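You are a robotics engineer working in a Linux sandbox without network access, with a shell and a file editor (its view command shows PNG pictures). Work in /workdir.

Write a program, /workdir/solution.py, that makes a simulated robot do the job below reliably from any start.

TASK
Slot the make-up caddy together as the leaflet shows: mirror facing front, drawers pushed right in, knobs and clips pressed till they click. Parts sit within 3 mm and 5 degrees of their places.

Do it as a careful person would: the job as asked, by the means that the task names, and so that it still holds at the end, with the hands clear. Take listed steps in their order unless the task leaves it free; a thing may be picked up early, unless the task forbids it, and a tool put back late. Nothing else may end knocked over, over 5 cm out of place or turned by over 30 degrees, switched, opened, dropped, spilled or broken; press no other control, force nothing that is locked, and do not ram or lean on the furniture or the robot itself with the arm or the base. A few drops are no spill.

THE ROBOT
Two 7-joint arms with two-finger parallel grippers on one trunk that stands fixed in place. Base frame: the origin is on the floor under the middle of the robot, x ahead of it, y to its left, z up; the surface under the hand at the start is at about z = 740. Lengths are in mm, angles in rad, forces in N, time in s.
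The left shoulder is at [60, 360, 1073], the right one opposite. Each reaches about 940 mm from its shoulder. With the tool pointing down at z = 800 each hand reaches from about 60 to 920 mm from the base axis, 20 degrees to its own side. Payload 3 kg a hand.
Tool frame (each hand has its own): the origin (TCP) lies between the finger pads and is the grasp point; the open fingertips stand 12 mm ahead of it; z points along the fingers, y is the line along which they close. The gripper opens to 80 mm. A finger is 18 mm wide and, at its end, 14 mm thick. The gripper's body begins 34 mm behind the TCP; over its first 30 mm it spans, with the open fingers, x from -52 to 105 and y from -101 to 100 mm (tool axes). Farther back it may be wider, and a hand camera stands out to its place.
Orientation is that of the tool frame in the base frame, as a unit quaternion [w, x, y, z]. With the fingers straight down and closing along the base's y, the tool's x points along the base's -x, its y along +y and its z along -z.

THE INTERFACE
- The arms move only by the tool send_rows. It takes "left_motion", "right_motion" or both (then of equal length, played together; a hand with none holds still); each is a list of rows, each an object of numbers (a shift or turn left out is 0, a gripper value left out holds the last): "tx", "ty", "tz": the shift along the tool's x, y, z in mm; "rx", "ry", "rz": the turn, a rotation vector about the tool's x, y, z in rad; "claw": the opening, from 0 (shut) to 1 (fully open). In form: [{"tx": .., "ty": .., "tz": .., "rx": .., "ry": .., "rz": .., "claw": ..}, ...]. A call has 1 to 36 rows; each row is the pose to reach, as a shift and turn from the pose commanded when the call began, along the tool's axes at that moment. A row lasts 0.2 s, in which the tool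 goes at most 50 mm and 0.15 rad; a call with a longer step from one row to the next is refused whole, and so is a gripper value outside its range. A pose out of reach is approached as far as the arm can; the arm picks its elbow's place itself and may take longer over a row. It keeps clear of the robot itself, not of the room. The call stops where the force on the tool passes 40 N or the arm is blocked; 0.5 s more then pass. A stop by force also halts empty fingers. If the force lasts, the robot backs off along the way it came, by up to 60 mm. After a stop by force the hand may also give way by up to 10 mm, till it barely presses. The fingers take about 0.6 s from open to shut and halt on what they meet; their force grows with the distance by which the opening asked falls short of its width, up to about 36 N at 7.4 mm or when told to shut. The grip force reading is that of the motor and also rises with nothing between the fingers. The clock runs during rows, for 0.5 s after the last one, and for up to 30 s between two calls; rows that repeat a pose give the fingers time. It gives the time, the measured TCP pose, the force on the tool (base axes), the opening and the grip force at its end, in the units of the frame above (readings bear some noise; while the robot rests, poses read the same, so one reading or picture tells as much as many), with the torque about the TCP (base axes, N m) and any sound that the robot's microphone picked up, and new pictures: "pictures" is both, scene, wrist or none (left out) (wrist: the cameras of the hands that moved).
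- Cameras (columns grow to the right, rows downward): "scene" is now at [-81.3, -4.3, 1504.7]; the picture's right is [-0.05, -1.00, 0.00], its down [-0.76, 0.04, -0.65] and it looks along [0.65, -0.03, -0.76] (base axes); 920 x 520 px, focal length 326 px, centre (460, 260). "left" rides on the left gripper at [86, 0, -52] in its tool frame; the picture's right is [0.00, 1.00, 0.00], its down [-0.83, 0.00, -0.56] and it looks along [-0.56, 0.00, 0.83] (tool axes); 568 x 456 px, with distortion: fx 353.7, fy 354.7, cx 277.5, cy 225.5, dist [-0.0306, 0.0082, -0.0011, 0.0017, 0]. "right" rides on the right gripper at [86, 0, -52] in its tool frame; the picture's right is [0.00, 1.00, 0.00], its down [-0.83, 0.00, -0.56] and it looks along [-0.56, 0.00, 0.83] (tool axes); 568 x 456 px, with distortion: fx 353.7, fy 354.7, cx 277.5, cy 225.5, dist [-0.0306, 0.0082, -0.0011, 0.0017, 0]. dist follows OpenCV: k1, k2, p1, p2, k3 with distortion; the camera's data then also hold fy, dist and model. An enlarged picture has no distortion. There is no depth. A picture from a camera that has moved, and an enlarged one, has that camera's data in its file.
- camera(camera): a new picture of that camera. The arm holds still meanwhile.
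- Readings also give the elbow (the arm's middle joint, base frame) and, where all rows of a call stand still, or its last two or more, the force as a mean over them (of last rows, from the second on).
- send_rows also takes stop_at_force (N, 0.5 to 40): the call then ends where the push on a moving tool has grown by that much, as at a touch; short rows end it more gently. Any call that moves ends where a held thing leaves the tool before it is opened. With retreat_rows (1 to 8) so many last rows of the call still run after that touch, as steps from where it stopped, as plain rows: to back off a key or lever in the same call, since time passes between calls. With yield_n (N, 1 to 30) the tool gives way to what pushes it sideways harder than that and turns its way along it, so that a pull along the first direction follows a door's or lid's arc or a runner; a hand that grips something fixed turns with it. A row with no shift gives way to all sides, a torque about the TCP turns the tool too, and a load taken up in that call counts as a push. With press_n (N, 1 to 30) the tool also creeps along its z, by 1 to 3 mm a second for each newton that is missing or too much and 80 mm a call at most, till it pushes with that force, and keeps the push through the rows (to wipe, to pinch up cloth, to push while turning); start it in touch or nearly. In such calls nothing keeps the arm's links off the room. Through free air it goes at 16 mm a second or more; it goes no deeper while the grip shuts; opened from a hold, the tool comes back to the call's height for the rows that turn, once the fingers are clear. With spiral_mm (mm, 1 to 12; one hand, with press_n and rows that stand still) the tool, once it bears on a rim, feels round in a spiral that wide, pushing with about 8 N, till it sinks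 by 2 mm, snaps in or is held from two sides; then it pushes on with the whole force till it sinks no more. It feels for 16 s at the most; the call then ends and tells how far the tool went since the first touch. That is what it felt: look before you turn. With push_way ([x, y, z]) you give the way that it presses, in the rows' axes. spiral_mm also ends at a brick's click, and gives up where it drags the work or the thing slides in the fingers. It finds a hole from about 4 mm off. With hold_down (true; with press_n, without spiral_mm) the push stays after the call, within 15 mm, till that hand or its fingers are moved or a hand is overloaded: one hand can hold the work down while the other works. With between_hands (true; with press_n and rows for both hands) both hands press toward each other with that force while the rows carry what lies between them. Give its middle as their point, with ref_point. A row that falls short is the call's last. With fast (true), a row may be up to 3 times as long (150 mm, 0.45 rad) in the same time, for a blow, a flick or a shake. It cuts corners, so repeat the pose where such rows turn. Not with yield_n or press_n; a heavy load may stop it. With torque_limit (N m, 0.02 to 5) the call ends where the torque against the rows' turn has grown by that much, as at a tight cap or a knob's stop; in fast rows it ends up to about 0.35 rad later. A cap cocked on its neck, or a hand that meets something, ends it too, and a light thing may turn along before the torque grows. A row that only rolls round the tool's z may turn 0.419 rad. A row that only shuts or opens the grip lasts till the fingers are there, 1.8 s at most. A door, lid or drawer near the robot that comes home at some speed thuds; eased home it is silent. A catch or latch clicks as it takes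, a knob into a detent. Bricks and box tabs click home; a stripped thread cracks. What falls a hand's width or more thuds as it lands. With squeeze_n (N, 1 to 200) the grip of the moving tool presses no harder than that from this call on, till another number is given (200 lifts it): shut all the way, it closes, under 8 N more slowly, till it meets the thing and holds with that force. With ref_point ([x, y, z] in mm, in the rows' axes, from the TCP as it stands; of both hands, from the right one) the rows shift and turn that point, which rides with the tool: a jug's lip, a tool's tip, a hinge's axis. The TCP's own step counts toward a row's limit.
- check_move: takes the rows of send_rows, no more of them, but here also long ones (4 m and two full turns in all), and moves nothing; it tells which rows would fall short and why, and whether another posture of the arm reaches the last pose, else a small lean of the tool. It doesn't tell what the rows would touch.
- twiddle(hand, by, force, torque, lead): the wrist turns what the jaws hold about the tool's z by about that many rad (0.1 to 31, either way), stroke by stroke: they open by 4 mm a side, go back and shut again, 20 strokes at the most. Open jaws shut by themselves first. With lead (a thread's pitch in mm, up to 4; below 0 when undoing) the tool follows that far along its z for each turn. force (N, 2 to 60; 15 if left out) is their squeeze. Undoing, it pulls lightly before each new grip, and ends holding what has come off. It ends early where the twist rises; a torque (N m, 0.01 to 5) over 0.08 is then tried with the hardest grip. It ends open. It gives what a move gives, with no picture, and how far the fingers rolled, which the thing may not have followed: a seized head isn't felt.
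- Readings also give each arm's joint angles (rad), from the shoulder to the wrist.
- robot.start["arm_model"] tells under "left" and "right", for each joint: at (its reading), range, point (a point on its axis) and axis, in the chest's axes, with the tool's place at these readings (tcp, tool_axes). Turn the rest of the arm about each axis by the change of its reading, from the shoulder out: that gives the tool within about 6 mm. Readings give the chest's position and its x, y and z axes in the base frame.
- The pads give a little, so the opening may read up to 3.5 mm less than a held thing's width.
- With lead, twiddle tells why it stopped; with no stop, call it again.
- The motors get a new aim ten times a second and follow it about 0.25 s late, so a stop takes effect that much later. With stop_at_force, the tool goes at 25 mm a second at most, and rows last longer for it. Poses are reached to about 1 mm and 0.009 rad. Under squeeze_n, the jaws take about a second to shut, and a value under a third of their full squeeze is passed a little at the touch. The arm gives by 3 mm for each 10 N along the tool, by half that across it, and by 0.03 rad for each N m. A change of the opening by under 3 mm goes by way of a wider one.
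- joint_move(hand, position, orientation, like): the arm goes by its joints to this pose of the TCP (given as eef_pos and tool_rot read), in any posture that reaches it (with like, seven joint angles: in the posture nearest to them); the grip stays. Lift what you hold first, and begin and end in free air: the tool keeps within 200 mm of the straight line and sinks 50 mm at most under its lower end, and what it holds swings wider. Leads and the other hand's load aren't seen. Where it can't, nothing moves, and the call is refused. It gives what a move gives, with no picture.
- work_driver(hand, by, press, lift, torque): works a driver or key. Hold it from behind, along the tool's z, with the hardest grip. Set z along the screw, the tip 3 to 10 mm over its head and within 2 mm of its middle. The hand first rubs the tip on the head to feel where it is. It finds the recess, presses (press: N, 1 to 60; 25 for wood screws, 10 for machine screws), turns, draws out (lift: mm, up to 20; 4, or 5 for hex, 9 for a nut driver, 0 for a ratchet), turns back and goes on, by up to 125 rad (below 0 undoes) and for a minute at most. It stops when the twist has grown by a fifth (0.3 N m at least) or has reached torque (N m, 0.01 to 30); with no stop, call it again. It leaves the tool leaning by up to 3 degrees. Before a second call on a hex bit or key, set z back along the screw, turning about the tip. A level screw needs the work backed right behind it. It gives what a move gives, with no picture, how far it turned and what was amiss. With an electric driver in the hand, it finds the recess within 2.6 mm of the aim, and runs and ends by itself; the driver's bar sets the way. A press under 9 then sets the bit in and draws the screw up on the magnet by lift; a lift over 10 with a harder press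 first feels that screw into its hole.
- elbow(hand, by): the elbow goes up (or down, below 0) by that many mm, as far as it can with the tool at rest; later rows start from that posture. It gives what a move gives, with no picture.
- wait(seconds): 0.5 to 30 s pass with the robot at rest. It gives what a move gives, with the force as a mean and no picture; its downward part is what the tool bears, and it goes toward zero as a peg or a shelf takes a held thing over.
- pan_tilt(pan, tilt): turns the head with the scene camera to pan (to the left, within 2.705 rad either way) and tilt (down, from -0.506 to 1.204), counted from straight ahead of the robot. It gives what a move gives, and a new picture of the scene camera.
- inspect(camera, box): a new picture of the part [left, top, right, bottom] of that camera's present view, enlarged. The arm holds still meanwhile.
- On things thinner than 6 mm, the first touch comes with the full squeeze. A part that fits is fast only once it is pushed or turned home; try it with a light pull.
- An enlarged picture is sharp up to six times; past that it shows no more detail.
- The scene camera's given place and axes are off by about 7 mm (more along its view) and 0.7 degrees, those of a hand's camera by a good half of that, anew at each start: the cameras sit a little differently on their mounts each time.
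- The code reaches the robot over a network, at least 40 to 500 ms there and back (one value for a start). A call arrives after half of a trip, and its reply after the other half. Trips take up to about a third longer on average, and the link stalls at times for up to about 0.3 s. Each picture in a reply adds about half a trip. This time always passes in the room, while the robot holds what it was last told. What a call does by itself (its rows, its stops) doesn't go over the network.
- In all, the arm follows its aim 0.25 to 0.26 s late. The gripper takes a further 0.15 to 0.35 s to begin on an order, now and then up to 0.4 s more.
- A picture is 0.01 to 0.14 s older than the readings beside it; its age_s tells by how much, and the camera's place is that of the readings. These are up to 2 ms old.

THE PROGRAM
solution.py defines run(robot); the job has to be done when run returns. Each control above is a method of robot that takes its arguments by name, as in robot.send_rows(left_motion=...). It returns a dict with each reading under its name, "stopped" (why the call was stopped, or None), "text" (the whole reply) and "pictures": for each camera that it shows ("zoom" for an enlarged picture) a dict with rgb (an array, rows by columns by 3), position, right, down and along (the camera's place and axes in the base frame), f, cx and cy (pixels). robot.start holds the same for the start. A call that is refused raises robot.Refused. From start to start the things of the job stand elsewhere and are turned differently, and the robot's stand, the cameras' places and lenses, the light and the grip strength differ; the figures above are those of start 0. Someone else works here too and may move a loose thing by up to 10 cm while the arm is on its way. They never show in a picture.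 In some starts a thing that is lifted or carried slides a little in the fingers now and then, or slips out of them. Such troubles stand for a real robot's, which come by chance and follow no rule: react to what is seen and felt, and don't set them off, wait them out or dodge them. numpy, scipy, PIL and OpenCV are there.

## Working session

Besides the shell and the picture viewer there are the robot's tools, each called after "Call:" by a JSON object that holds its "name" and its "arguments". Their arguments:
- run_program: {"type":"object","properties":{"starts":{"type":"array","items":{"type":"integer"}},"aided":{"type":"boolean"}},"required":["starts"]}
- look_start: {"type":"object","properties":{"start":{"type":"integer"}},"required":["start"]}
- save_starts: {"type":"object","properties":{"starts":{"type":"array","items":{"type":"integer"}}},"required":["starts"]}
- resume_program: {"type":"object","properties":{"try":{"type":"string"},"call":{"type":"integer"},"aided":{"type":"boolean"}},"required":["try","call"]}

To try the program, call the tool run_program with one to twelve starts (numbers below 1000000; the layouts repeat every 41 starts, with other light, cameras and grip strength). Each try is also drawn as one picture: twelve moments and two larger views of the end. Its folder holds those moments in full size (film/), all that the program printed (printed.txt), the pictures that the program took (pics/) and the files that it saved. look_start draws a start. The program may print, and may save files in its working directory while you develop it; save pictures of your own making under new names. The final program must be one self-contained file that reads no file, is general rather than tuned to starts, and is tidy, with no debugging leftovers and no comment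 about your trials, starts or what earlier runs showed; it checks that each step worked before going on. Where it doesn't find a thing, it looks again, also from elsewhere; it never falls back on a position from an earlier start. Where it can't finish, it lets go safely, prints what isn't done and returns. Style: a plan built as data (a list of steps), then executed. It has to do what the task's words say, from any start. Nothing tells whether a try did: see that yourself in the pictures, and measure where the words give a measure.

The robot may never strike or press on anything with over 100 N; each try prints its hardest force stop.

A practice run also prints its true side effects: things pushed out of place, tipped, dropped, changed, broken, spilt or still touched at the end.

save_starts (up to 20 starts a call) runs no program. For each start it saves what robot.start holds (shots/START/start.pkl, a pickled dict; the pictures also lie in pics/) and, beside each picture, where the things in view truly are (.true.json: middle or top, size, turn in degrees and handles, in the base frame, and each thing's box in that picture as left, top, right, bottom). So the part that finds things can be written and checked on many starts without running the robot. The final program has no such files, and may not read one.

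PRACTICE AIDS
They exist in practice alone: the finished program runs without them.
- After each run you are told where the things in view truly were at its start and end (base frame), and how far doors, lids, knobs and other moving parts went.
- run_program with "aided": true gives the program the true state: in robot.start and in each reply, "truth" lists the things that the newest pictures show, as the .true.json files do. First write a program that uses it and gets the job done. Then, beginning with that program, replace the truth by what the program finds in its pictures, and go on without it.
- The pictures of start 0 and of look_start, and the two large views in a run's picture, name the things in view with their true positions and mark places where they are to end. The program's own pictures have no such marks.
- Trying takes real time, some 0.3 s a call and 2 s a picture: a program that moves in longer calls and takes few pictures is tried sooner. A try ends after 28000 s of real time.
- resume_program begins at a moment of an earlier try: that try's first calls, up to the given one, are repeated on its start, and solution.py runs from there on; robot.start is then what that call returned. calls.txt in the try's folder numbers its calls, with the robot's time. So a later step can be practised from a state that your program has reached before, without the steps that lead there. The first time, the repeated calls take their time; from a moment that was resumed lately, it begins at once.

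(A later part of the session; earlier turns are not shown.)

```bash
cd /workdir; cat src/60_survey.py src/70_take.py src/72_regrasp.py
```

```text
# ---------------------------------------------------------------------- getting to know the bench

LARGE_THINGS = {'base': BASE, 'lower drawer': DRAWER, 'upper drawer': DRAWER, 'cup': CUP,
                'shelf': SHELF, 'window board': WINDOW_BOARD}
SMALL_THINGS = {'left clip': CLIP, 'right clip': CLIP, 'lower knob': KNOB, 'upper knob': KNOB}


def racked(bench):
    """The racks and the parts that stand in them."""
    return [body for name, *_ in RACKS for body in bench.riders(bench[name])]


def set_racks(bench, pose):
    bench.racks = pose
    for name, _, local, _ in RACKS:
        bench[name].pose = pose @ local
    bench.surroundings = [Body(name, Shape(None, [solid], step=0), pose) for name, solid in SURROUNDINGS]


def find_racks(bench):
    """Slides the racks' colours over the whole table, then fits their edges."""
    for hand in bench.hands:
        hand.line(raised(hand.pose, max(TABLE_LEVEL + 330 - hand.pose[2, 3], 1)))
        bench.park(hand)
    for name, shape, _, parts in RACKS:
        bench.things[name] = Body(name, shape)
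        bench.things.update({part: Body(part, form, pose, bench[name]) for part, form, pose in parts})
    grid = twist([(x, y, TABLE_LEVEL, 0, 0, turn) for x in range(550, 1050, 10) for y in range(-400, 300, 10)
                  for turn in (-12, -6, 0, 6, 12)])
    group = racked(bench)
    for pan in (0, -.4, .4):
        picture = bench.robot.pan_tilt(pan=pan, tilt=.85)['pictures']['scene']
        bench.head = Camera('scene', bench.robot, picture, np.eye(4))
        set_racks(bench, grid[0])
        view = View(picture, bench.head.mount)
        set_racks(bench, grid[colour_match(view, group, grid @ RACKS[0][2]).argmax()])
        view = bench.head_picture(padded(np.vstack([body.points for body in group]), 25))
        guess = Guess(group, (8, 8, 5, .5, .5, 2))
        if fit([guess], [view], group) > .45:
            seen = guess.motion(guess.step) @ bench.racks
            set_racks(bench, levelled(seen, TABLE_LEVEL))
            bench.head.mount = bench.racks @ inv(seen) @ bench.head.mount
            bench.head.balance(bench.head_picture(bench['left post wall'].points), bench['left post wall'], group)
            return
    raise Trouble('the racks with the parts were not found')


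def sight_base(bench, hand):
    """The base as the hand's camera sees it from several sides: tool poses and the base in the camera's frame."""
    base, sightings = bench['base'], []
    ahead = np.degrees(np.arctan2(*(base.middle - hand.arm.points[0])[1::-1]))
    for turn, slope in ((0, 56), (-70, 45), (-35, 80), (70, 45), (35, 70), (0, 36)):
        view = bench.look(hand, base.points, headings=[ahead + turn * f for f in (1, .75, .5)],
                          slopes=(slope,), distances=(260, 320))
        if view and fit([Guess([base], (7, 7, 4, .5, .5, 1.5))], [view], bench.scene) > .55:
            if not sightings:
                hand.camera.balance(view, base, bench.scene)
            sightings.append((hand.pose, inv(view.pose) @ base.pose))
        elif view:
            bench.locate([base], base.middle, 280, closely=False)
            sightings = []
    return sightings


def calibrate(bench):
    """Finds how the cameras really sit on the hands: every view of the base must put it in the same place."""
    base, hands = bench['base'], bench.hands
    corners = np.array([(x, y, 0) for x in (-90, 90) for y in (-50, 50)])
    for _ in range(3):
        sightings = [sight_base(bench, hand) for hand in hands]
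        start = levelled(base.pose, TABLE_LEVEL + 12)

        def misfit(steps):
            *mounts, shift = twist(steps.reshape(3, 6))
            off = [place(tool @ hand.camera.mount @ mount @ seen, corners) - place(start @ shift, corners)
                   for hand, mount, some in zip(hands, mounts, sightings) for tool, seen in some]
            return np.r_[np.ravel(off) / .4, steps / np.r_[4, 4, 5, .6, .6, .6, 4, 4, 5, .6, .6, .6, 50, 50, 3, .03, .03, 20]]

        result = least_squares(misfit, np.zeros(18))
        if min(map(len, sightings)) >= 4 and np.std(result.fun[:-18]) * .4 < .6:
            for hand, step in zip(hands, result.x.reshape(3, 6)):
                hand.camera.mount = hand.camera.mount @ twist(step)
            base.pose = start @ twist(result.x[12:])
            return
    raise Trouble('the hand cameras could not be calibrated')


def survey(bench):
    """Finds every thing, and brings the three cameras into agreement."""
    find_racks(bench)
    bench.things.update({name: Body(name, shape) for name, shape in {**LARGE_THINGS, **SMALL_THINGS}.items()})
    bench.locate([bench['base']], place(bench.racks, (-280, 0, 0)), 300, closely=False)
    calibrate(bench)
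    group = racked(bench)
    views = [bench.look(hand, np.vstack([body.points for body in bench.riders(bench[name])]), distances=(330,))
             for hand, name in ((bench.right, 'back rack'), (bench.left, 'wall rack'))]
    guess = Guess(group, (10, 10, 1, .05, .05, 1))
    if not all(views) or fit([guess], views, bench.scene) < .5:
        raise Trouble('the racks were not seen from near by')
    seen = guess.motion(guess.step) @ bench.racks
    bench.head.mount = seen @ inv(bench.racks) @ bench.head.mount
    set_racks(bench, levelled(seen, bench['base'].pose[2, 3] - 12))
    bench.orient(bench['mirror'])
    bench.locate([bench[name] for name in LARGE_THINGS if name != 'base'], place(bench.racks, (-200, 0, 0)), 400)
    bench.locate([bench[name] for name in SMALL_THINGS], place(bench.racks, (-130, 0, 0)), 170)


# ---------------------------------------------------------------------- taking a part

SMALL = 50          # the size that knobs and clips stay under
AWKWARD = -7        # a grasp of less merit is worth the trouble of moving the thing first
FINGER_MARGIN, HAND_MARGIN = 3, 15      # kept between the fingers of the two hands, and between their other parts


@dataclass
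class Grasp:
    pose: np.ndarray        # of the tool, in the part's frame
    width: float
    opening: float          # of the fingers as they come and go
    cost: float
    turn: float             # about the part's z; the part is the same when turned by that
    lean: float             # how far a board tips in its rack as the fingers shut
    leeway: float = 2.      # how far off the width may be
    sidle: float = 0.       # how far the open fingers go along the tool's x at the end of their way

    def seat(self, part):
        """The part's pose as this grasp takes it."""
        foot = part.shape.low[2] + 8
        return part.pose @ frame(z=foot, rx=self.lean) @ frame(z=-foot, rz=self.turn)


def grips(spots, tilts, width=5., yaw=0., back=0., spare=12., turns=(0,), leans=(0,), cost=0.):
    """Grasps from above at the spots, closing along the part's y turned by yaw, tilted about that line and drawn
    back along the fingers. Earlier spots and tilts are preferred."""
    return [Grasp(backed(frame(*spot, ry=tilt, rz=yaw) @ frame(ry=180, rz=spin), back),
                  width, width + spare + 2.5 * abs(lean), cost + .15 * (i + j) + .3 * abs(lean), turn, lean)
            for (i, spot), (j, tilt), spin, turn, lean
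            in itertools.product(enumerate(spots), enumerate(tilts), (0, 180), turns, leans)]


def touches(spots, tilts, yaw=0.):
    """Like grips, but with the shut fingers' tips on the spots."""
    return grips(spots, tilts, width=0, yaw=yaw, back=TIP, spare=0)


def best_grasp(bench, hand, part, grasps, later, along=()):
    """The merit of the grasp that leaves most room and suits the arm best, and that grasp.
    It has to suit the part's later poses too; along are the bodies that move along to there."""
    if not grasps:
        return -np.inf, None
    taking = np.array([[backed(g.seat(part) @ g.pose, d) for d in (70, 25, 0)] for g in grasps])
    using = np.array([[pose @ g.pose for pose in later] + [backed(later[-1] @ g.pose, d) for d in (30, 70)] for g in grasps])
    poses = np.concatenate([taking, using], 1)
    legs = [poses] if np.allclose(later[0], part.pose) else [taking, using]
    joints, awkward = (np.concatenate(results, 1) for results in zip(*map(hand.arm.follow, legs)))
    bounds = -np.array([g.cost for g in grasps]) - .8 * awkward.max(1)
    holder = hand.other.bodies() if part.parent is hand.other else []
    stages = (slice(0, 3), bench.obstacles(hand, [part]) + holder), (slice(3, None), bench.obstacles(hand, [part, *along]))
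    best = -np.inf, None
    for k in np.argsort(-bounds):
        if bounds[k] <= best[0]:
            break
        room = 5
        for stage, obstacles in stages:
            if room > .7:
                room = min(room, *hand.clearance(poses[k, stage], joints[k, stage], obstacles, 5, grasps[k].opening))
        if room > .7:
            best = max(best, (bounds[k] - (5 - room) ** 2 / 3, grasps[k]), key=lambda rated: rated[0])
    return best


def recheck(bench, part, views):
    """Fits a part that is about to be gripped to new pictures, and tells whether it is still there."""
    if part.parent in bench.hands:
        guess = Guess([part], in_hand_spread(part) + [.5, .5, .5, .2, .2, .2], part.parent.pose)
    elif part.parent:
        fit([Guess(bench.riders(part.parent), (2, 2, .7, .1, .1, .3))], views, bench.scene)
        part.parent.pose = levelled(part.parent.pose, part.parent.pose[2, 3])
        guess = Guess([part], (1, .6, .4, 1, .3, .4), part.pose)
    else:
        guess = Guess([part], (3, 3, .3, .1, .1, 3))
    return fit([guess], views, bench.scene) > .5


def in_hand_spread(part):
    """How a part may be off between the pads, along the tool's axes."""
    return np.array([1, .3, 1, .4, .5, .4] if part.shape.size < SMALL else [2, .3, 2, .4, 2, .4])


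def square_up(hand):
    """Takes the load to lie flat between the pads."""
    off = untwist(hand.load.local @ hand.grasp.pose) * [1, 0, 1, 0, 1, 0]
    hand.load.local = twist(off) @ inv(hand.grasp.pose)


def close_on(hand, part, grasp):
    """Takes the open fingers in and shuts them. Tells whether they hold the part; if not, they are drawn back."""
    goal = grasp.seat(part) @ grasp.pose
    alongside = goal @ frame(x=-grasp.sidle)
    hand.spread(grasp.opening)
    hand.line(backed(alongside, 22), pace=12)
    if hand.line(alongside, pace=4, stop_at_force=6):
        hand.trim(goal, 1.4)
    else:
        hand.line(backed(hand.pose, .7), pace=2)
    shut = gap(hand.pose, goal)[0] < 3.5 and (hand.spread(0) or hand.spread(0))
    if shut and abs(hand.opening + .5 - grasp.width) < grasp.leeway:
        part.parent, part.local, part.clicked = hand, inv(hand.pose) @ grasp.seat(part), False
        hand.load, hand.working_on, hand.grasp = part, part, grasp
        square_up(hand)
        return True
    hand.spread(grasp.opening)
    hand.line(backed(goal, 60), pace=8)
    return False


def grip(bench, hand, part, grasps, later, along=()):
    """Grips the part in a way that also suits its later poses."""
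    for attempt in range(6):
        grasp = best_grasp(bench, hand, part, grasps, later, along)[1]
        if not grasp:
            raise NoWay(f'there is no room to grip the {part.name}')
        before = part.middle
        try:
            bench.travel(hand, backed(grasp.seat(part) @ grasp.pose, 70))
        except NoWay:
            grasps = [other for other in grasps if other is not grasp]
            continue
        hand.spread(max(grasp.opening, 50))
        cameras = [hand] + [hand.other] * (part.parent is hand.other)
        if not recheck(bench, part, [camera.picture(padded(part.points, 15)) for camera in cameras]):
            if part.parent is hand.other:
                break
            bench.locate([part], part.middle)
        elif np.linalg.norm(part.middle - before) < 6:
            if close_on(hand, part, grasp):
                return
            grasps = [replace(g, cost=g.cost + 3 * np.allclose(g.pose[:3, 3], grasp.pose[:3, 3])) for g in grasps]
            if attempt and not part.parent:
                bench.locate([part], part.middle)
    raise Trouble(f'the {part.name} could not be gripped')


def way_out(bench, hand):
    """The direction in which the load gets clear: upward, unless something is in the way there. Also tells if it is."""
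    obstacles, part = bench.obstacles(hand), hand.load

    def jammed(points):
        return np.any([body.shape.nearness(place(inv(body.pose), points), 1) < -1.2 for body in obstacles], 0)

    ways = unit([part.pose[:3, 2] if hand.grasp.lean else (0, 0, 1)]
                + [(x, y, z) for z in (1, 0) for x in (-1, 0, 1) for y in (-1, 0, 1) if x or y])
    points = part.points[~jammed(part.points)]
    jams = [jammed((points + way * np.arange(5, 45, 5)[:, None, None]).reshape(-1, 3)).mean() for way in ways]
    best = np.argmin(jams + .004 * (np.arange(len(ways)) > 0))
    return ways[best], best > 0


def take(bench, hand, part, grasps, later):
    """Grips the part and lifts it clear."""
    holder = part.parent
    grip(bench, hand, part, grasps, later)
    for _ in range(5):
        way, sideways = way_out(bench, hand)
        if not hand.line(shifted(hand.aimed, 28 * way), pace=4, stop_at_force=12):
            hand.ease()
            let_go(hand, holder)
            raise Trouble(f'the {part.name} is stuck')
        if not sideways:
            return


def let_go(hand, onto):
    """Leaves the load to a body or to the table, and draws the hand back."""
    part, hand.load = hand.load, None
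    part.ride_on(onto)
    hand.spread(hand.grasp.opening)
    hand.line(backed(hand.aimed, 25), pace=5)
    hand.line(backed(hand.aimed, 45))


# ---------------------------------------------------------------------- changing the grip on a part

@lru_cache
def all_grasps(shape):
    """Grasps from all round, between faces that lie across one of the shape's axes."""
    found = []
    for closing, tilt in itertools.product((frame(), frame(rz=90), frame(rx=90)), range(0, 360, 15)):
        axes = closing @ frame(ry=tilt)
        skin = place(inv(axes), shape.skin)
        skin = skin[np.argsort(skin[:, 1])]
        spots = spaced([skin[:, 0].min() - 8], [skin[:, 0].max() + 8], min(shape.size / 8, 8))[:, 0]
        for x, depth in itertools.product(spots, (4, 9, 16)):
            strip = skin[abs(skin[:, 0] - x) < 11]
            tip = strip[:, 2].min() + depth
            strip = strip[strip[:, 2] < tip + 1]
            for piece in np.split(strip, np.flatnonzero(np.diff(strip[:, 1]) > 22) + 1):
                low, high = piece[[0, -1], 1]
                touched = piece[(abs(piece[:, 0] - x) < 8) & (piece[:, 2] < tip - .5)]
                one, other = (touched[abs(touched[:, 1] - side) < .5, ::2] for side in (low, high))
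                facing = one[(np.linalg.norm(one[:, None] - other, axis=2) < 2.2).any(1)]
                if 3 < high - low < 75 and len(facing) > 3 and np.ptp(facing, axis=0).min() > 1.9:
                    pose = axes @ frame(x, (low + high) / 2, tip - 12)
                    cost = (15 / (2 + np.linalg.norm(np.ptp(facing, axis=0))) + (high - low > 68)
                            + np.linalg.norm(pose[:3, 3] - shape.middle) / 120)
                    found += [Grasp(pose @ frame(rz=spin), high - low, min(high - low + 12, FULL_OPENING), cost, 0, 0, 2.5)
                              for spin in (0, 180)]
    room = room_for(thinned(shape.skin, 300), inv(np.array([g.pose for g in found])),
                    [Body('hand', PALM_WITH_CAMERA, np.eye(4))], 5)
    return [grasp for grasp, space in zip(found, room) if space > 4]


def notch_grasps(width=76.):
    """Grasps for the back board where it lies flat and is too wide for the fingers: the edge of one pad
    catches in the mouth of a notch, and the other pad bears on the board's end."""
    mouth = frame(53.4, ry=-20)
    return [Grasp(mouth @ aim((width / 2, 10.5 * face, -5), (0, -face, 0), (spin, 0, 0)), width, FULL_OPENING,
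                  cost=8, turn=turn, lean=0, leeway=3, sidle=-4 * face * spin)
            for face, spin, turn in itertools.product((1, -1), (1, -1), (0, 180))]


def hand_room(grasps, pose, obstacles, within, back=0., shut=False):
    """For each grasp of a thing at that pose, how near the fingers come to the obstacles, and how near the palm."""
    tools = np.array([backed(pose @ frame(rz=grasp.turn) @ grasp.pose, back) for grasp in grasps])
    fingers = tools[:, None] @ np.array([finger_poses(grasp.width if shut else grasp.opening) for grasp in grasps])
    return (room_for(thinned(FINGER.skin, 150), fingers.reshape(-1, 4, 4), obstacles, within).reshape(-1, 2).min(1),
            room_for(thinned(PALM_WITH_CAMERA.skin, 300), tools, obstacles, within))


def cheapest(grasps, most):
    """Some of the grasps, spread over all of them but mostly cheap ones."""
    order = np.argsort([grasp.cost for grasp in grasps] + np.random.default_rng(0).gumbel(size=len(grasps)) / 2)
    return [grasps[k] for k in order[:most]]


def roomy(grasps, pose, obstacles):
    """Those grasps of a thing at that pose that come from above and leave the hand clear of the obstacles."""
    grasps = [grasp for grasp in grasps if (pose @ grasp.pose)[2, 2] < -.2]
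    room = np.min(hand_room(grasps, pose, obstacles, 2), 0) if grasps else []
    return [grasp for grasp, space in zip(grasps, room) if space > .7]


def beside(held, grasps):
    """Those of the grasps by which one hand can come and go while the other does so by held; tight ones cost more."""
    if not grasps:
        return []
    tool = frame(rz=held.turn) @ held.pose
    palm = [Body('hand', PALM_WITH_CAMERA, tool)]
    fingers = [Body('finger', FINGER, backed(tool, back) @ finger)
               for opening, back in ((held.width, 0), (held.opening, 0), (held.opening, 25)) for finger in finger_poses(opening)]
    room = np.min(hand_room(grasps, np.eye(4), palm, 45), 0) - HAND_MARGIN
    for back, shut in ((0, True), (0, False), (25, False)):
        fingers_room, palm_room = hand_room(grasps, np.eye(4), fingers, 45, back, shut)
        room = np.min([room, fingers_room - FINGER_MARGIN, palm_room - HAND_MARGIN], 0)
    return [replace(grasp, cost=grasp.cost + 3 * np.exp(-space / 8)) for grasp, space in zip(grasps, room) if space > 0]


def leaving_free(grasps, wanted):
    """Those of the grasps that leave one of the wanted grasps free for the other hand."""
    found = {}
    for other in cheapest(wanted, 6):
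        found = {**{id(grasp.pose): grasp for grasp in beside(other, grasps)}, **found}
    return list(found.values())


def meeting(bench, giver, grasps, later):
    """A pose for the giver in which the other hand can take its load over, and the grasp for that; or None."""
    taker, part, count = giver.other, giver.load, 4000
    dice = np.random.default_rng(int(giver.reply['clock']))
    picks = dice.integers(len(grasps), size=count)
    spots = dice.uniform((380, -220, TABLE_LEVEL + 170), (620, 220, TABLE_LEVEL + 450), (count, 3))
    poses = twist(np.c_[spots, Rotation.random(count, random_state=dice).as_rotvec(degrees=True)]) @ frame(*-part.shape.middle)
    giving, taking = poses @ inv(part.local), poses @ np.array([frame(rz=g.turn) @ g.pose for g in grasps])[picks]
    costs = np.array([grasp.cost for grasp in grasps])[picks] + spots[:, 2] / 150
    inward = sum(tools[:, :3, 2] @ (.3, -.6 * hand.side, -.7) for hand, tools in ((giver, giving), (taker, taking)))
    some = np.argsort(costs / 8 - inward)[:400]
    postures, awkward = giver.arm.solve(giving[some])
    starts = backed(taking[some], 70)
    joints, awkward_too = taker.arm.solve(starts)
    cramped = taker.clearance(starts, joints, bench.obstacles(taker, [part]), 40) < 35
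    costs = np.where(cramped, np.inf, costs[some] + awkward + awkward_too)
    failures = np.zeros(len(grasps))
    for k in np.argsort(costs)[:np.isfinite(costs).sum()]:
        pose, pick = giving[some[k]], picks[some[k]]
        away = np.array([[pose, backed(pose, 70)]])
        (joints,), (awkward,) = giver.arm.follow(away, postures[k:k + 1])
        if failures[pick] > max(2, 25 / len(grasps)) or failures.sum() > 50 or np.isinf(awkward[1]) or (
                giver.clearance(away[0], joints, bench.obstacles(giver), 40).min() < 30):
            continue
        with giver.pretending(pose, postures[k]):
            start = backed(taking[some[k]], 70)
            if best_grasp(bench, taker, part, [grasps[pick]], later or [part.pose])[0] > AWKWARD * 2 and (
                    bench.free_way(taker, start, taker.arm.solve(start)[0][0])):
                return pose, grasps[pick]
        failures[pick] += 1
    return None


def hand_over(bench, job):
    """Passes a part to the other hand, which takes it as its job wants or else so that the first hand can.
    Tells whether there was a way to."""
    part = bench[job.part]
    giver, taker = part.parent, part.parent.other
    held = replace(giver.grasp, pose=inv(part.local), turn=0)
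    wanted = [grasp for grasp in job.grasps if not grasp.lean]

    def choices():
        if taker.name in job.hands:
            yield beside(held, wanted), job.path(bench['base'].pose)
        free = beside(held, cheapest(all_grasps(part.shape), 600))
        yield leaving_free(free, wanted) if giver.name in job.hands else free, None

    bench.park(taker)
    for grasps, later in choices():
        found = grasps and meeting(bench, giver, grasps, later)
        if found:
            bench.travel(giver, found[0])
            with giver.reserved():
                grip(bench, taker, part, [found[1]], later or [part.pose])
            let_go(giver, taker)
            return True
    return False


def handles(bench, part):
    """Grasps that have room as a part lies."""
    grasps = all_grasps(part.shape) + (notch_grasps() if part.shape is BACK_BOARD else [])
    return roomy(grasps, part.pose, bench.obstacles(bench.left, [part]))


def pick_up(bench, job):
    """Takes a part that lies awkwardly by any grasp, best by one that leaves the job's grasps free for the other hand.
    Tells whether there was such a grasp."""
    part = bench[job.part]
    grasps = cheapest(handles(bench, part), 200)
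    handy = leaving_free(grasps, [grasp for grasp in job.grasps if not grasp.lean])
    choices = [(hand, grasps, 0) for hand in bench.hands] + [
        (hand, handy, 4) for hand in bench.hands if hand.other.name in job.hands]
    ratings = [best_grasp(bench, hand, part, grasps, [part.pose])[0] + bonus for hand, grasps, bonus in choices]
    if np.isinf(max(ratings)):
        return False
    hand, grasps, _ = choices[np.argmax(ratings)]
    take(bench, hand, part, grasps, [part.pose])
    return True
```

```bash
cd /workdir; cat src/75_turn.py src/77_room.py
```

```text
# ---------------------------------------------------------------------- turning the caddy

WORK_SPOT = np.array([485., -65.])      # where both hands get at the caddy well, its front to the right
BASE_RIM = BASE.skin[BASE.skin[:, 2] == -4]


def choose_site(bench, movable=()):
    """The place nearest to the work spot that is free of all but the movable shapes."""
    base = bench['base']
    sites = twist([(x, y, base.pose[2, 3], 0, 0, 0) for x in range(455, 520, 10) for y in range(-145, 10, 10)])
    others = [body for body in bench.scene if body not in bench.riders(base) and body.shape not in movable]
    cost = np.linalg.norm(sites[:, :2, 3] - WORK_SPOT, axis=1) + 8 * (25 - room_for(BASE_RIM, sites, others, 25))
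    return sites[cost.argmin()]


def sliding_way(bench, site):
    """Poses of the base on a short and free way over the table to the site."""
    base, dice = bench['base'], np.random.default_rng(0)
    others = [body for body in bench.scene if body not in bench.riders(base)]
    start, end = np.r_[base.pose[:2, 3], heading(base.pose)], np.r_[site[:2, 3], 0]
    ways = []
    for count in range(400):
        end[2] = count % 2 * np.sign(start[2]) * 360
        stops = [start + f * (end - start) + np.r_[dice.normal(size=2) * count / 6, 0]
                 for f in np.sort(dice.choice([0, dice.random(), 1], 2))]
        corners = np.array([start, *stops, end])
        lengths = np.linalg.norm(np.diff(corners, axis=0) * [1, 1, 2.4], axis=1)
        steps = np.vstack([np.linspace(a, b, int(n / 12) + 2)[1:] for a, b, n in zip(corners, corners[1:], lengths)])
        poses = twist(np.c_[steps[:, :2], np.tile([site[2, 3], 0, 0], (len(steps), 1)), steps[:, 2]])
        room = room_for(BASE_RIM, np.array([base.pose, *poses]), others, 25)
        wanted = np.minimum(room[0] + 3 * np.arange(len(room)), min(room[-1], 20))
        if bench.work_area(poses[:, :3, 3] - [130, 0, 0]).all():
            ways.append((lengths.sum() + 150 * np.maximum(wanted - room, 0).max(), poses))
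    if not ways:
        raise Trouble('there is no way to slide the base')
    return min(ways, key=lambda way: way[0])[1]


def turn_caddy(bench, handle, grasps):
    """Slides the base to its site by a wall that stands in it, with as many grips as the wrist needs."""
    base, handle, site = bench['base'], bench[handle], choose_site(bench)
    for _ in range(5):
        distance, angle = gap(base.pose, site)
        if distance < 8 and angle < 3:
            return
        whole_way, caddy = sliding_way(bench, site), bench.riders(base)
        for share, hand in itertools.product((1, .6, .3), bench.hands):
            way = whole_way[:int(np.ceil(share * len(whole_way)))]
            later = [handle.pose, *thinned(way, 12) @ handle.local]
            if best_grasp(bench, hand, handle, grasps, later, caddy)[1]:
                break
        bench.park(hand.other)
        grip(bench, hand, handle, grasps, later, caddy)
        held = inv(base.pose) @ hand.aimed
        hand.line(*(way @ held), pace=5, stop_at_force=15)
        base.pose = levelled(hand.pose @ inv(held), base.pose[2, 3])
        let_go(hand, base)
        view = bench.look(hand, base.points, distances=(300,))
        if not view or fit([Guess(caddy, ON_TABLE * [3, 3, 1, 1, 1, 4])], [view], bench.scene) < .55:
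            bench.locate([base], base.middle)
    raise Trouble('the base could not be turned to its site')


# ---------------------------------------------------------------------- making room

ALL_ROUND = range(0, 360, 15)
TURNS = (0, 45, -45, 90, -90, 135, -135, 180)
KNOB_GRASPS = (grips([(0, 0, 14)], (54, 35), 14, yaw=90, back=6, turns=ALL_ROUND)
               + grips([(0, 0, 13)], (66, 56, 80), 14, yaw=90, back=9, turns=(90, 270)))
CLIP_GRASPS = grips([(0, 0, 16)], (0, 15, -15, 30, -30), 25, yaw=90, turns=(0, 180))
FRONT_LANE = Shape(None, [block(-90, 90, -230, -64, -12, 50)], step=0)      # where the drawers are lined up
REAR_LANE = Shape(None, [block(-100, 100, 64, 250, 50, 100)], step=0)       # where a hand backs the caddy

FITTINGS = (KNOB, CLIP, CUP)
MOVABLE = (*FITTINGS, DRAWER)


def loose_things(bench):
    return [body for body in bench.scene if body.shape in MOVABLE and not body.parent]


def upset(shape, pose):
    """Whether a thing has to be turned over before it can be set in."""
    return pose[2, 2] < (-.9 if shape is KNOB else .9)


def ways_to_move(bench, thing):
    """Grasps for moving a loose thing, each set with its pose over a spot as it is let go, and as it then lies."""
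    spot, level = frame(*thing.middle[:2], min(thing.points[:, 2])), bench.racks[2, 3]
    if upset(thing.shape, thing.pose) and thing.shape is KNOB:
        yield (grips([(0, 0, .5)], (145, 135, 157), 12, yaw=90, back=8, turns=ALL_ROUND),
               frame(z=8, rx=108) @ frame(z=-14.5), frame(y=14.5, z=6.5, ry=88, rz=-90))
    elif upset(thing.shape, thing.pose):
        possible = handles(bench, thing)
        for rest in map(thing.shape.standing, (np.eye(4), frame(rx=90), frame(rx=-90))):
            if rest[2, 2] > thing.pose[2, 2] + .1:
                yield cheapest(roomy(possible, raised(spot @ rest, level - spot[2, 3]), bench.surroundings[:1]), 40), rest, rest
        return
    if thing.shape is CUP:
        grasps = grips([(0, 0, 96)], (0, 20, -20), 38) + grips([(0, 0, 96)], (0, 20, -20), 48, yaw=90)
    elif thing.shape is DRAWER:
        grasps = (grips([(43.25, 0, 31), (-43.25, 0, 31)], (0, 20, -20), 3.5, yaw=90)
                  + grips([(0, 48.25, 31)], (0, 20, -20), 3.5))
    else:
        grasps = []
        for yaw in range(0, 180, 15):
            width = np.ptp(place(inv(spot @ frame(rz=yaw)), thing.points)[:, 1])
            height = max(np.ptp(thing.points[:, 2]) * (thing.pose[2, 3] > level + 20), 15)
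            spots = [place(frame(rz=yaw), (aside, 0, height)) for aside in (0, 3, -3)]
            for grasp in grips(spots, (0, 15, -15, 30, -30), width, yaw):
                pose = raised(grasp.pose, 5 * np.linalg.norm(grasp.pose[:2, 2]))
                grasps.append(replace(grasp, pose=inv(thing.pose) @ spot @ pose, cost=grasp.cost + width / 8 - 1.5,
                                      leeway=width - 8))
    yield grasps, inv(spot) @ thing.pose, inv(spot) @ thing.pose


def merit(bench, job, part=None):
    """How well the job's part, or a twin of it, can be taken and set in as things stand, and by which hand."""
    part, path = part or bench[job.part], job.path(bench['base'].pose)
    loose = [body for body in loose_things(bench) if body.name != part.name]
    if part.shape is DRAWER and room_for(part.shape.skin, np.array(path[:2]), loose, 5).min() < 4:
        return -np.inf, ''
    return max((best_grasp(bench, getattr(bench, hand), part, job.grasps, path)[0], hand) for hand in job.hands)


def finished(bench, site):
    """The bench as it will be with the boards and drawers in the caddy at the site."""
    future = bench.imagined({'base': site})
    future.things.update({name: Body(name, bench[name].shape, job.home, future['base'])
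                          for name, job in bench.jobs.items() if bench[name].shape not in FITTINGS})
    return future


def free_spots(bench, hand, thing, site):
    """Places on the table that suit the hand and have room all round, the best first."""
    others = [body for body in {*bench.scene, *finished(bench, site).scene} if body.name != thing.name]
    others += [Body('lane', lane, site) for lane in (FRONT_LANE, REAR_LANE)[:1 + (thing.shape is CUP)]]
    spots = twist([(x, hand.side * y, bench.racks[2, 3], 0, 0, 0) for x in range(390, 740, 20) for y in range(40, 400, 20)])
    spots = spots[bench.work_area(spots[:, :3, 3] + [-60, hand.side * (60 if hand.side > 0 else 130), 0])]
    room = np.minimum(room_for(np.array([[0, 0, 8.]]), spots, others, 200) - thing.shape.size / 2 + 75,
                      room_for(np.array([[0, 0, 80.]]), spots, others, 200))
    wish = (450, hand.side * (300 if hand.name in bench.jobs[thing.name].hands else 100))
    cost = np.linalg.norm(spots[:, :2, 3] - wish, axis=1) + 8 * np.maximum(115 - room, 0)
    for _ in range(4):
        spot = spots[cost.argmin()]
        yield spot
        cost[np.linalg.norm(spots[:, :3, 3] - spot[:3, 3], axis=1) < 60] = np.inf


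def moves(bench, thing, site):
    """Ways to put a loose thing elsewhere: hand, grasps, its pose as it is let go and as it then lies."""
    hands = sorted(bench.hands, key=lambda hand: hand.name not in bench.jobs[thing.name].hands)
    for (grasps, *poses), hand in itertools.product(ways_to_move(bench, thing), hands):
        taking = best_grasp(bench, hand, thing, grasps, [thing.pose])[0]
        if np.isfinite(taking):
            for spot, turn in itertools.product(free_spots(bench, hand, thing, site), TURNS):
                goal, lying = (spot @ frame(rz=turn) @ pose for pose in poses)
                if best_grasp(bench, hand, thing, grasps, [raised(goal, 40), goal])[0] > min(taking - 1, -4):
                    yield hand, grasps, goal, lying


def set_aside(bench, thing, site, job=None):
    """Puts a loose thing where it is good to take, and out of the way of the caddy and of that job.
    Tells whether there was a way to."""
    future, best = finished(bench, site), None
    for hand, grasps, goal, lying in moves(bench, thing, site):
        if job and job.part != thing.name and np.isinf(merit(bench.imagined({thing.name: lying}), job)[0]):
            continue
        if merit(future.imagined({thing.name: lying}), bench.jobs[thing.name])[0] > AWKWARD:
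            best = hand, grasps, goal
            break
        if not best and np.any(np.greater(gap(goal, thing.pose), 70)):
            best = hand, grasps, goal
        if best and upset(thing.shape, lying):
            break
    if best:
        hand, grasps, goal = best
        take(bench, hand, thing, grasps, [raised(goal, 40), goal])
        put_down(bench, hand, goal)
    return bool(best)


def put_down(bench, hand, goal):
    """Puts the load on the table, and looks how it has come to lie."""
    thing, tool = hand.load, goal @ inv(hand.load.local)
    bench.travel(hand, raised(tool, 40))
    hand.line(raised(tool, 15))
    hand.line(tool, pace=2, stop_at_force=4)
    let_go(hand, None)
    bench.examine(thing, thing.pose)
    if not thing.known:
        bench.locate([thing], goal[:3, 3], 120)


def lay_down(bench, hand):
    """Puts the load on a free spot: in a pose of rest if the grip allows, or else as near to one as it can."""
    part = hand.load
    spots = [spot @ frame(rz=turn) for spot in free_spots(bench, hand, part, bench['base'].pose) for turn in TURNS]
    for attitude in [*part.shape.rests, *(frame(rx=roll) @ DOWN @ part.local for roll in (45, -45, 0))]:
        goals = np.array(spots) @ part.shape.standing(attitude)
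        tools = goals @ inv(part.local)
        joints, awkward = hand.arm.solve(tools)
        awkward[hand.clearance(raised(tools, 1.5), joints, bench.obstacles(hand), 3, hand.grasp.opening) < 1.2] = np.inf
        for k in np.argsort(awkward)[:min(np.isfinite(awkward).sum(), 4)]:
            try:
                bench.travel(hand, raised(tools[k], 40))
            except NoWay:
                continue
            return put_down(bench, hand, goals[k])
    raise Trouble(f'there is no place to lay the {part.name} down')


def clear_site(bench, turned):
    """Sets aside what lies on the caddy's site, or could not be taken from beside the finished caddy."""
    site = bench['base'].pose if turned else choose_site(bench, movable=MOVABLE)
    for thing in loose_things(bench):
        near = room_for(BASE_RIM, site[None], [thing], 80)[0] < (75 if thing.shape is CUP else 20)
        near |= turned and REAR_LANE.nearness(place(inv(site), thing.points), 20).min() < 20
        small = thing.shape in (KNOB, CLIP) and thing.middle[2] < bench.racks[2, 3] + 20
        if near or small and merit(finished(bench, site), bench.jobs[thing.name])[0] < AWKWARD:
            set_aside(bench, thing, site)


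def make_room(bench, job):
    """Sees to it that the job's part can be taken as the job wants, and returns the hand for that, or None.
    Of loose parts that are alike, the one that is best to take gets the job's name."""
    part = bench[job.part]
    for attempt in range(4):
        loose = sorted(loose_things(bench), key=lambda body: np.linalg.norm(body.middle - part.middle))
        twins = [body for body in loose if body.shape is part.shape] if part in loose else [part]
        (rating, hand), best = max(((merit(bench, job, twin), twin) for twin in twins), key=lambda rated: rated[0])
        if np.isfinite(rating):
            part.local, best.local = best.local, part.local
            if rating > AWKWARD or attempt or part not in loose or not set_aside(bench, part, bench['base'].pose):
                return getattr(bench, hand)
            continue
        in_the_way = (body for body in loose if body is part or np.isfinite(merit(bench.imagined({body.name: None}), job)[0]))
        if not any(set_aside(bench, body, bench['base'].pose, job) for body in in_the_way):
            break
    return None


def open_way(bench, part):
    """Shifts on a free way by which a lying part gets into the open, the best first."""
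    others = [body for body in bench.obstacles(bench.left, [part]) if body.name != 'table']
    points, level = part.points - part.middle, bench.racks[2, 3]
    rated = []
    for turn in range(0, 360, 15):
        shifts = np.arange(0, 165, 5)[:, None] * frame(rz=turn)[:3, 0]
        poses = twist(np.c_[part.middle + shifts, 0 * shifts])
        room = room_for(points + [0, 0, 2], poses, others, 3)
        blocked = (room < min(room[0], 1) - .7) | ~bench.work_area(poses[:, :3, 3] - [part.shape.size / 2 + 30, 0, 0])
        poses[:, 2, 3] = level
        space = (room_for(thinned(points, 60) * [1, 1, 0] + [0, 0, 8], poses, others, 45)
                 + room_for(np.array([[0, 0, 70.]]), poses, others, 130) / 3)
        score = (space - np.linalg.norm(shifts, axis=1) / 8)[:np.argmax([*blocked[1:], True]) + 1]
        if score.argmax() > 3:
            rated.append((score.max(), turn, shifts[score.argmax()]))
    return [shift for *_, shift in sorted(rated, reverse=True)]


def drag(bench, part):
    """Drags a part into the open with the fingertips. Tells whether there was a way to."""
    points, middle = part.points, part.middle
    tops = points[~hidden_from(middle + [0, 0, 5000], points + [0, 0, .5], [b for b in bench.scene if b.parent not in bench.hands])]
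    tops = tops[np.argsort(np.linalg.norm((tops - middle)[:, :2], axis=1) - 2 * tops[:, 2])][:60:10]
    touching = [replace(touch, pose=inv(part.pose) @ touch.pose)
                for yaw in range(0, 180, 30) for touch in touches(tops, (0, 20, -20, 40, -40), yaw)]
    for shift in open_way(bench, part)[:8]:
        later = [part.pose, *between(part.pose, shifted(part.pose, shift), 15)]
        rating, hand = max(((best_grasp(bench, hand, part, touching, later)[0], hand) for hand in bench.hands if not hand.load),
                           key=lambda rated: rated[0])
        if np.isfinite(rating):
            down = np.array([0, 0, -1.])
            touch = reach_for(bench, hand, part, touching, down, later[-1])
            hand.line(shifted(part.pose @ touch, 5 * down), pace=1, stop_at_force=2)
            hand.line(shifted(hand.pose, shift), pace=5, press_n=4, push_way=(down @ hand.pose[:3, :3]).tolist())
            draw_back(hand, down)
            bench.locate([part], middle + shift, 120)
            return True
    return False


def free_up(bench, part):
    """Makes room for the fingers round a part: takes a loose thing away from it, or drags it into the open."""
    near = [body for body in loose_things(bench) if body is not part
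            and np.linalg.norm(body.middle - part.middle) < part.shape.size / 2 + 130]
    blocking = [body for body in near if body.shape is CUP or handles(bench.imagined({body.name: None}), part)]
    site = bench['base'].pose
    if not (any(set_aside(bench, body, site) for body in blocking) or drag(bench, part)
            or any(set_aside(bench, body, site) for body in near)):
        raise Lasting(f'the {part.name} lies where the fingers do not get at it')


def fetch(bench, job):
    """Gets the job's part into a hand that holds it as the job wants, and returns that hand."""
    part = bench[job.part]
    for _ in range(10):
        hand = part.parent
        if hand not in bench.hands:
            hand = make_room(bench, job)
            if hand:
                take(bench, hand, part, job.grasps, job.path(bench['base'].pose))
            elif not pick_up(bench, job):
                free_up(bench, part)
        elif hand.name in job.hands and any(hand.grasp.pose is grasp.pose for grasp in job.grasps):
            return hand
        elif not hand_over(bench, job):
            lay_down(bench, hand)
            break
    raise Trouble(f'the {part.name} is not held as it has to be')
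```

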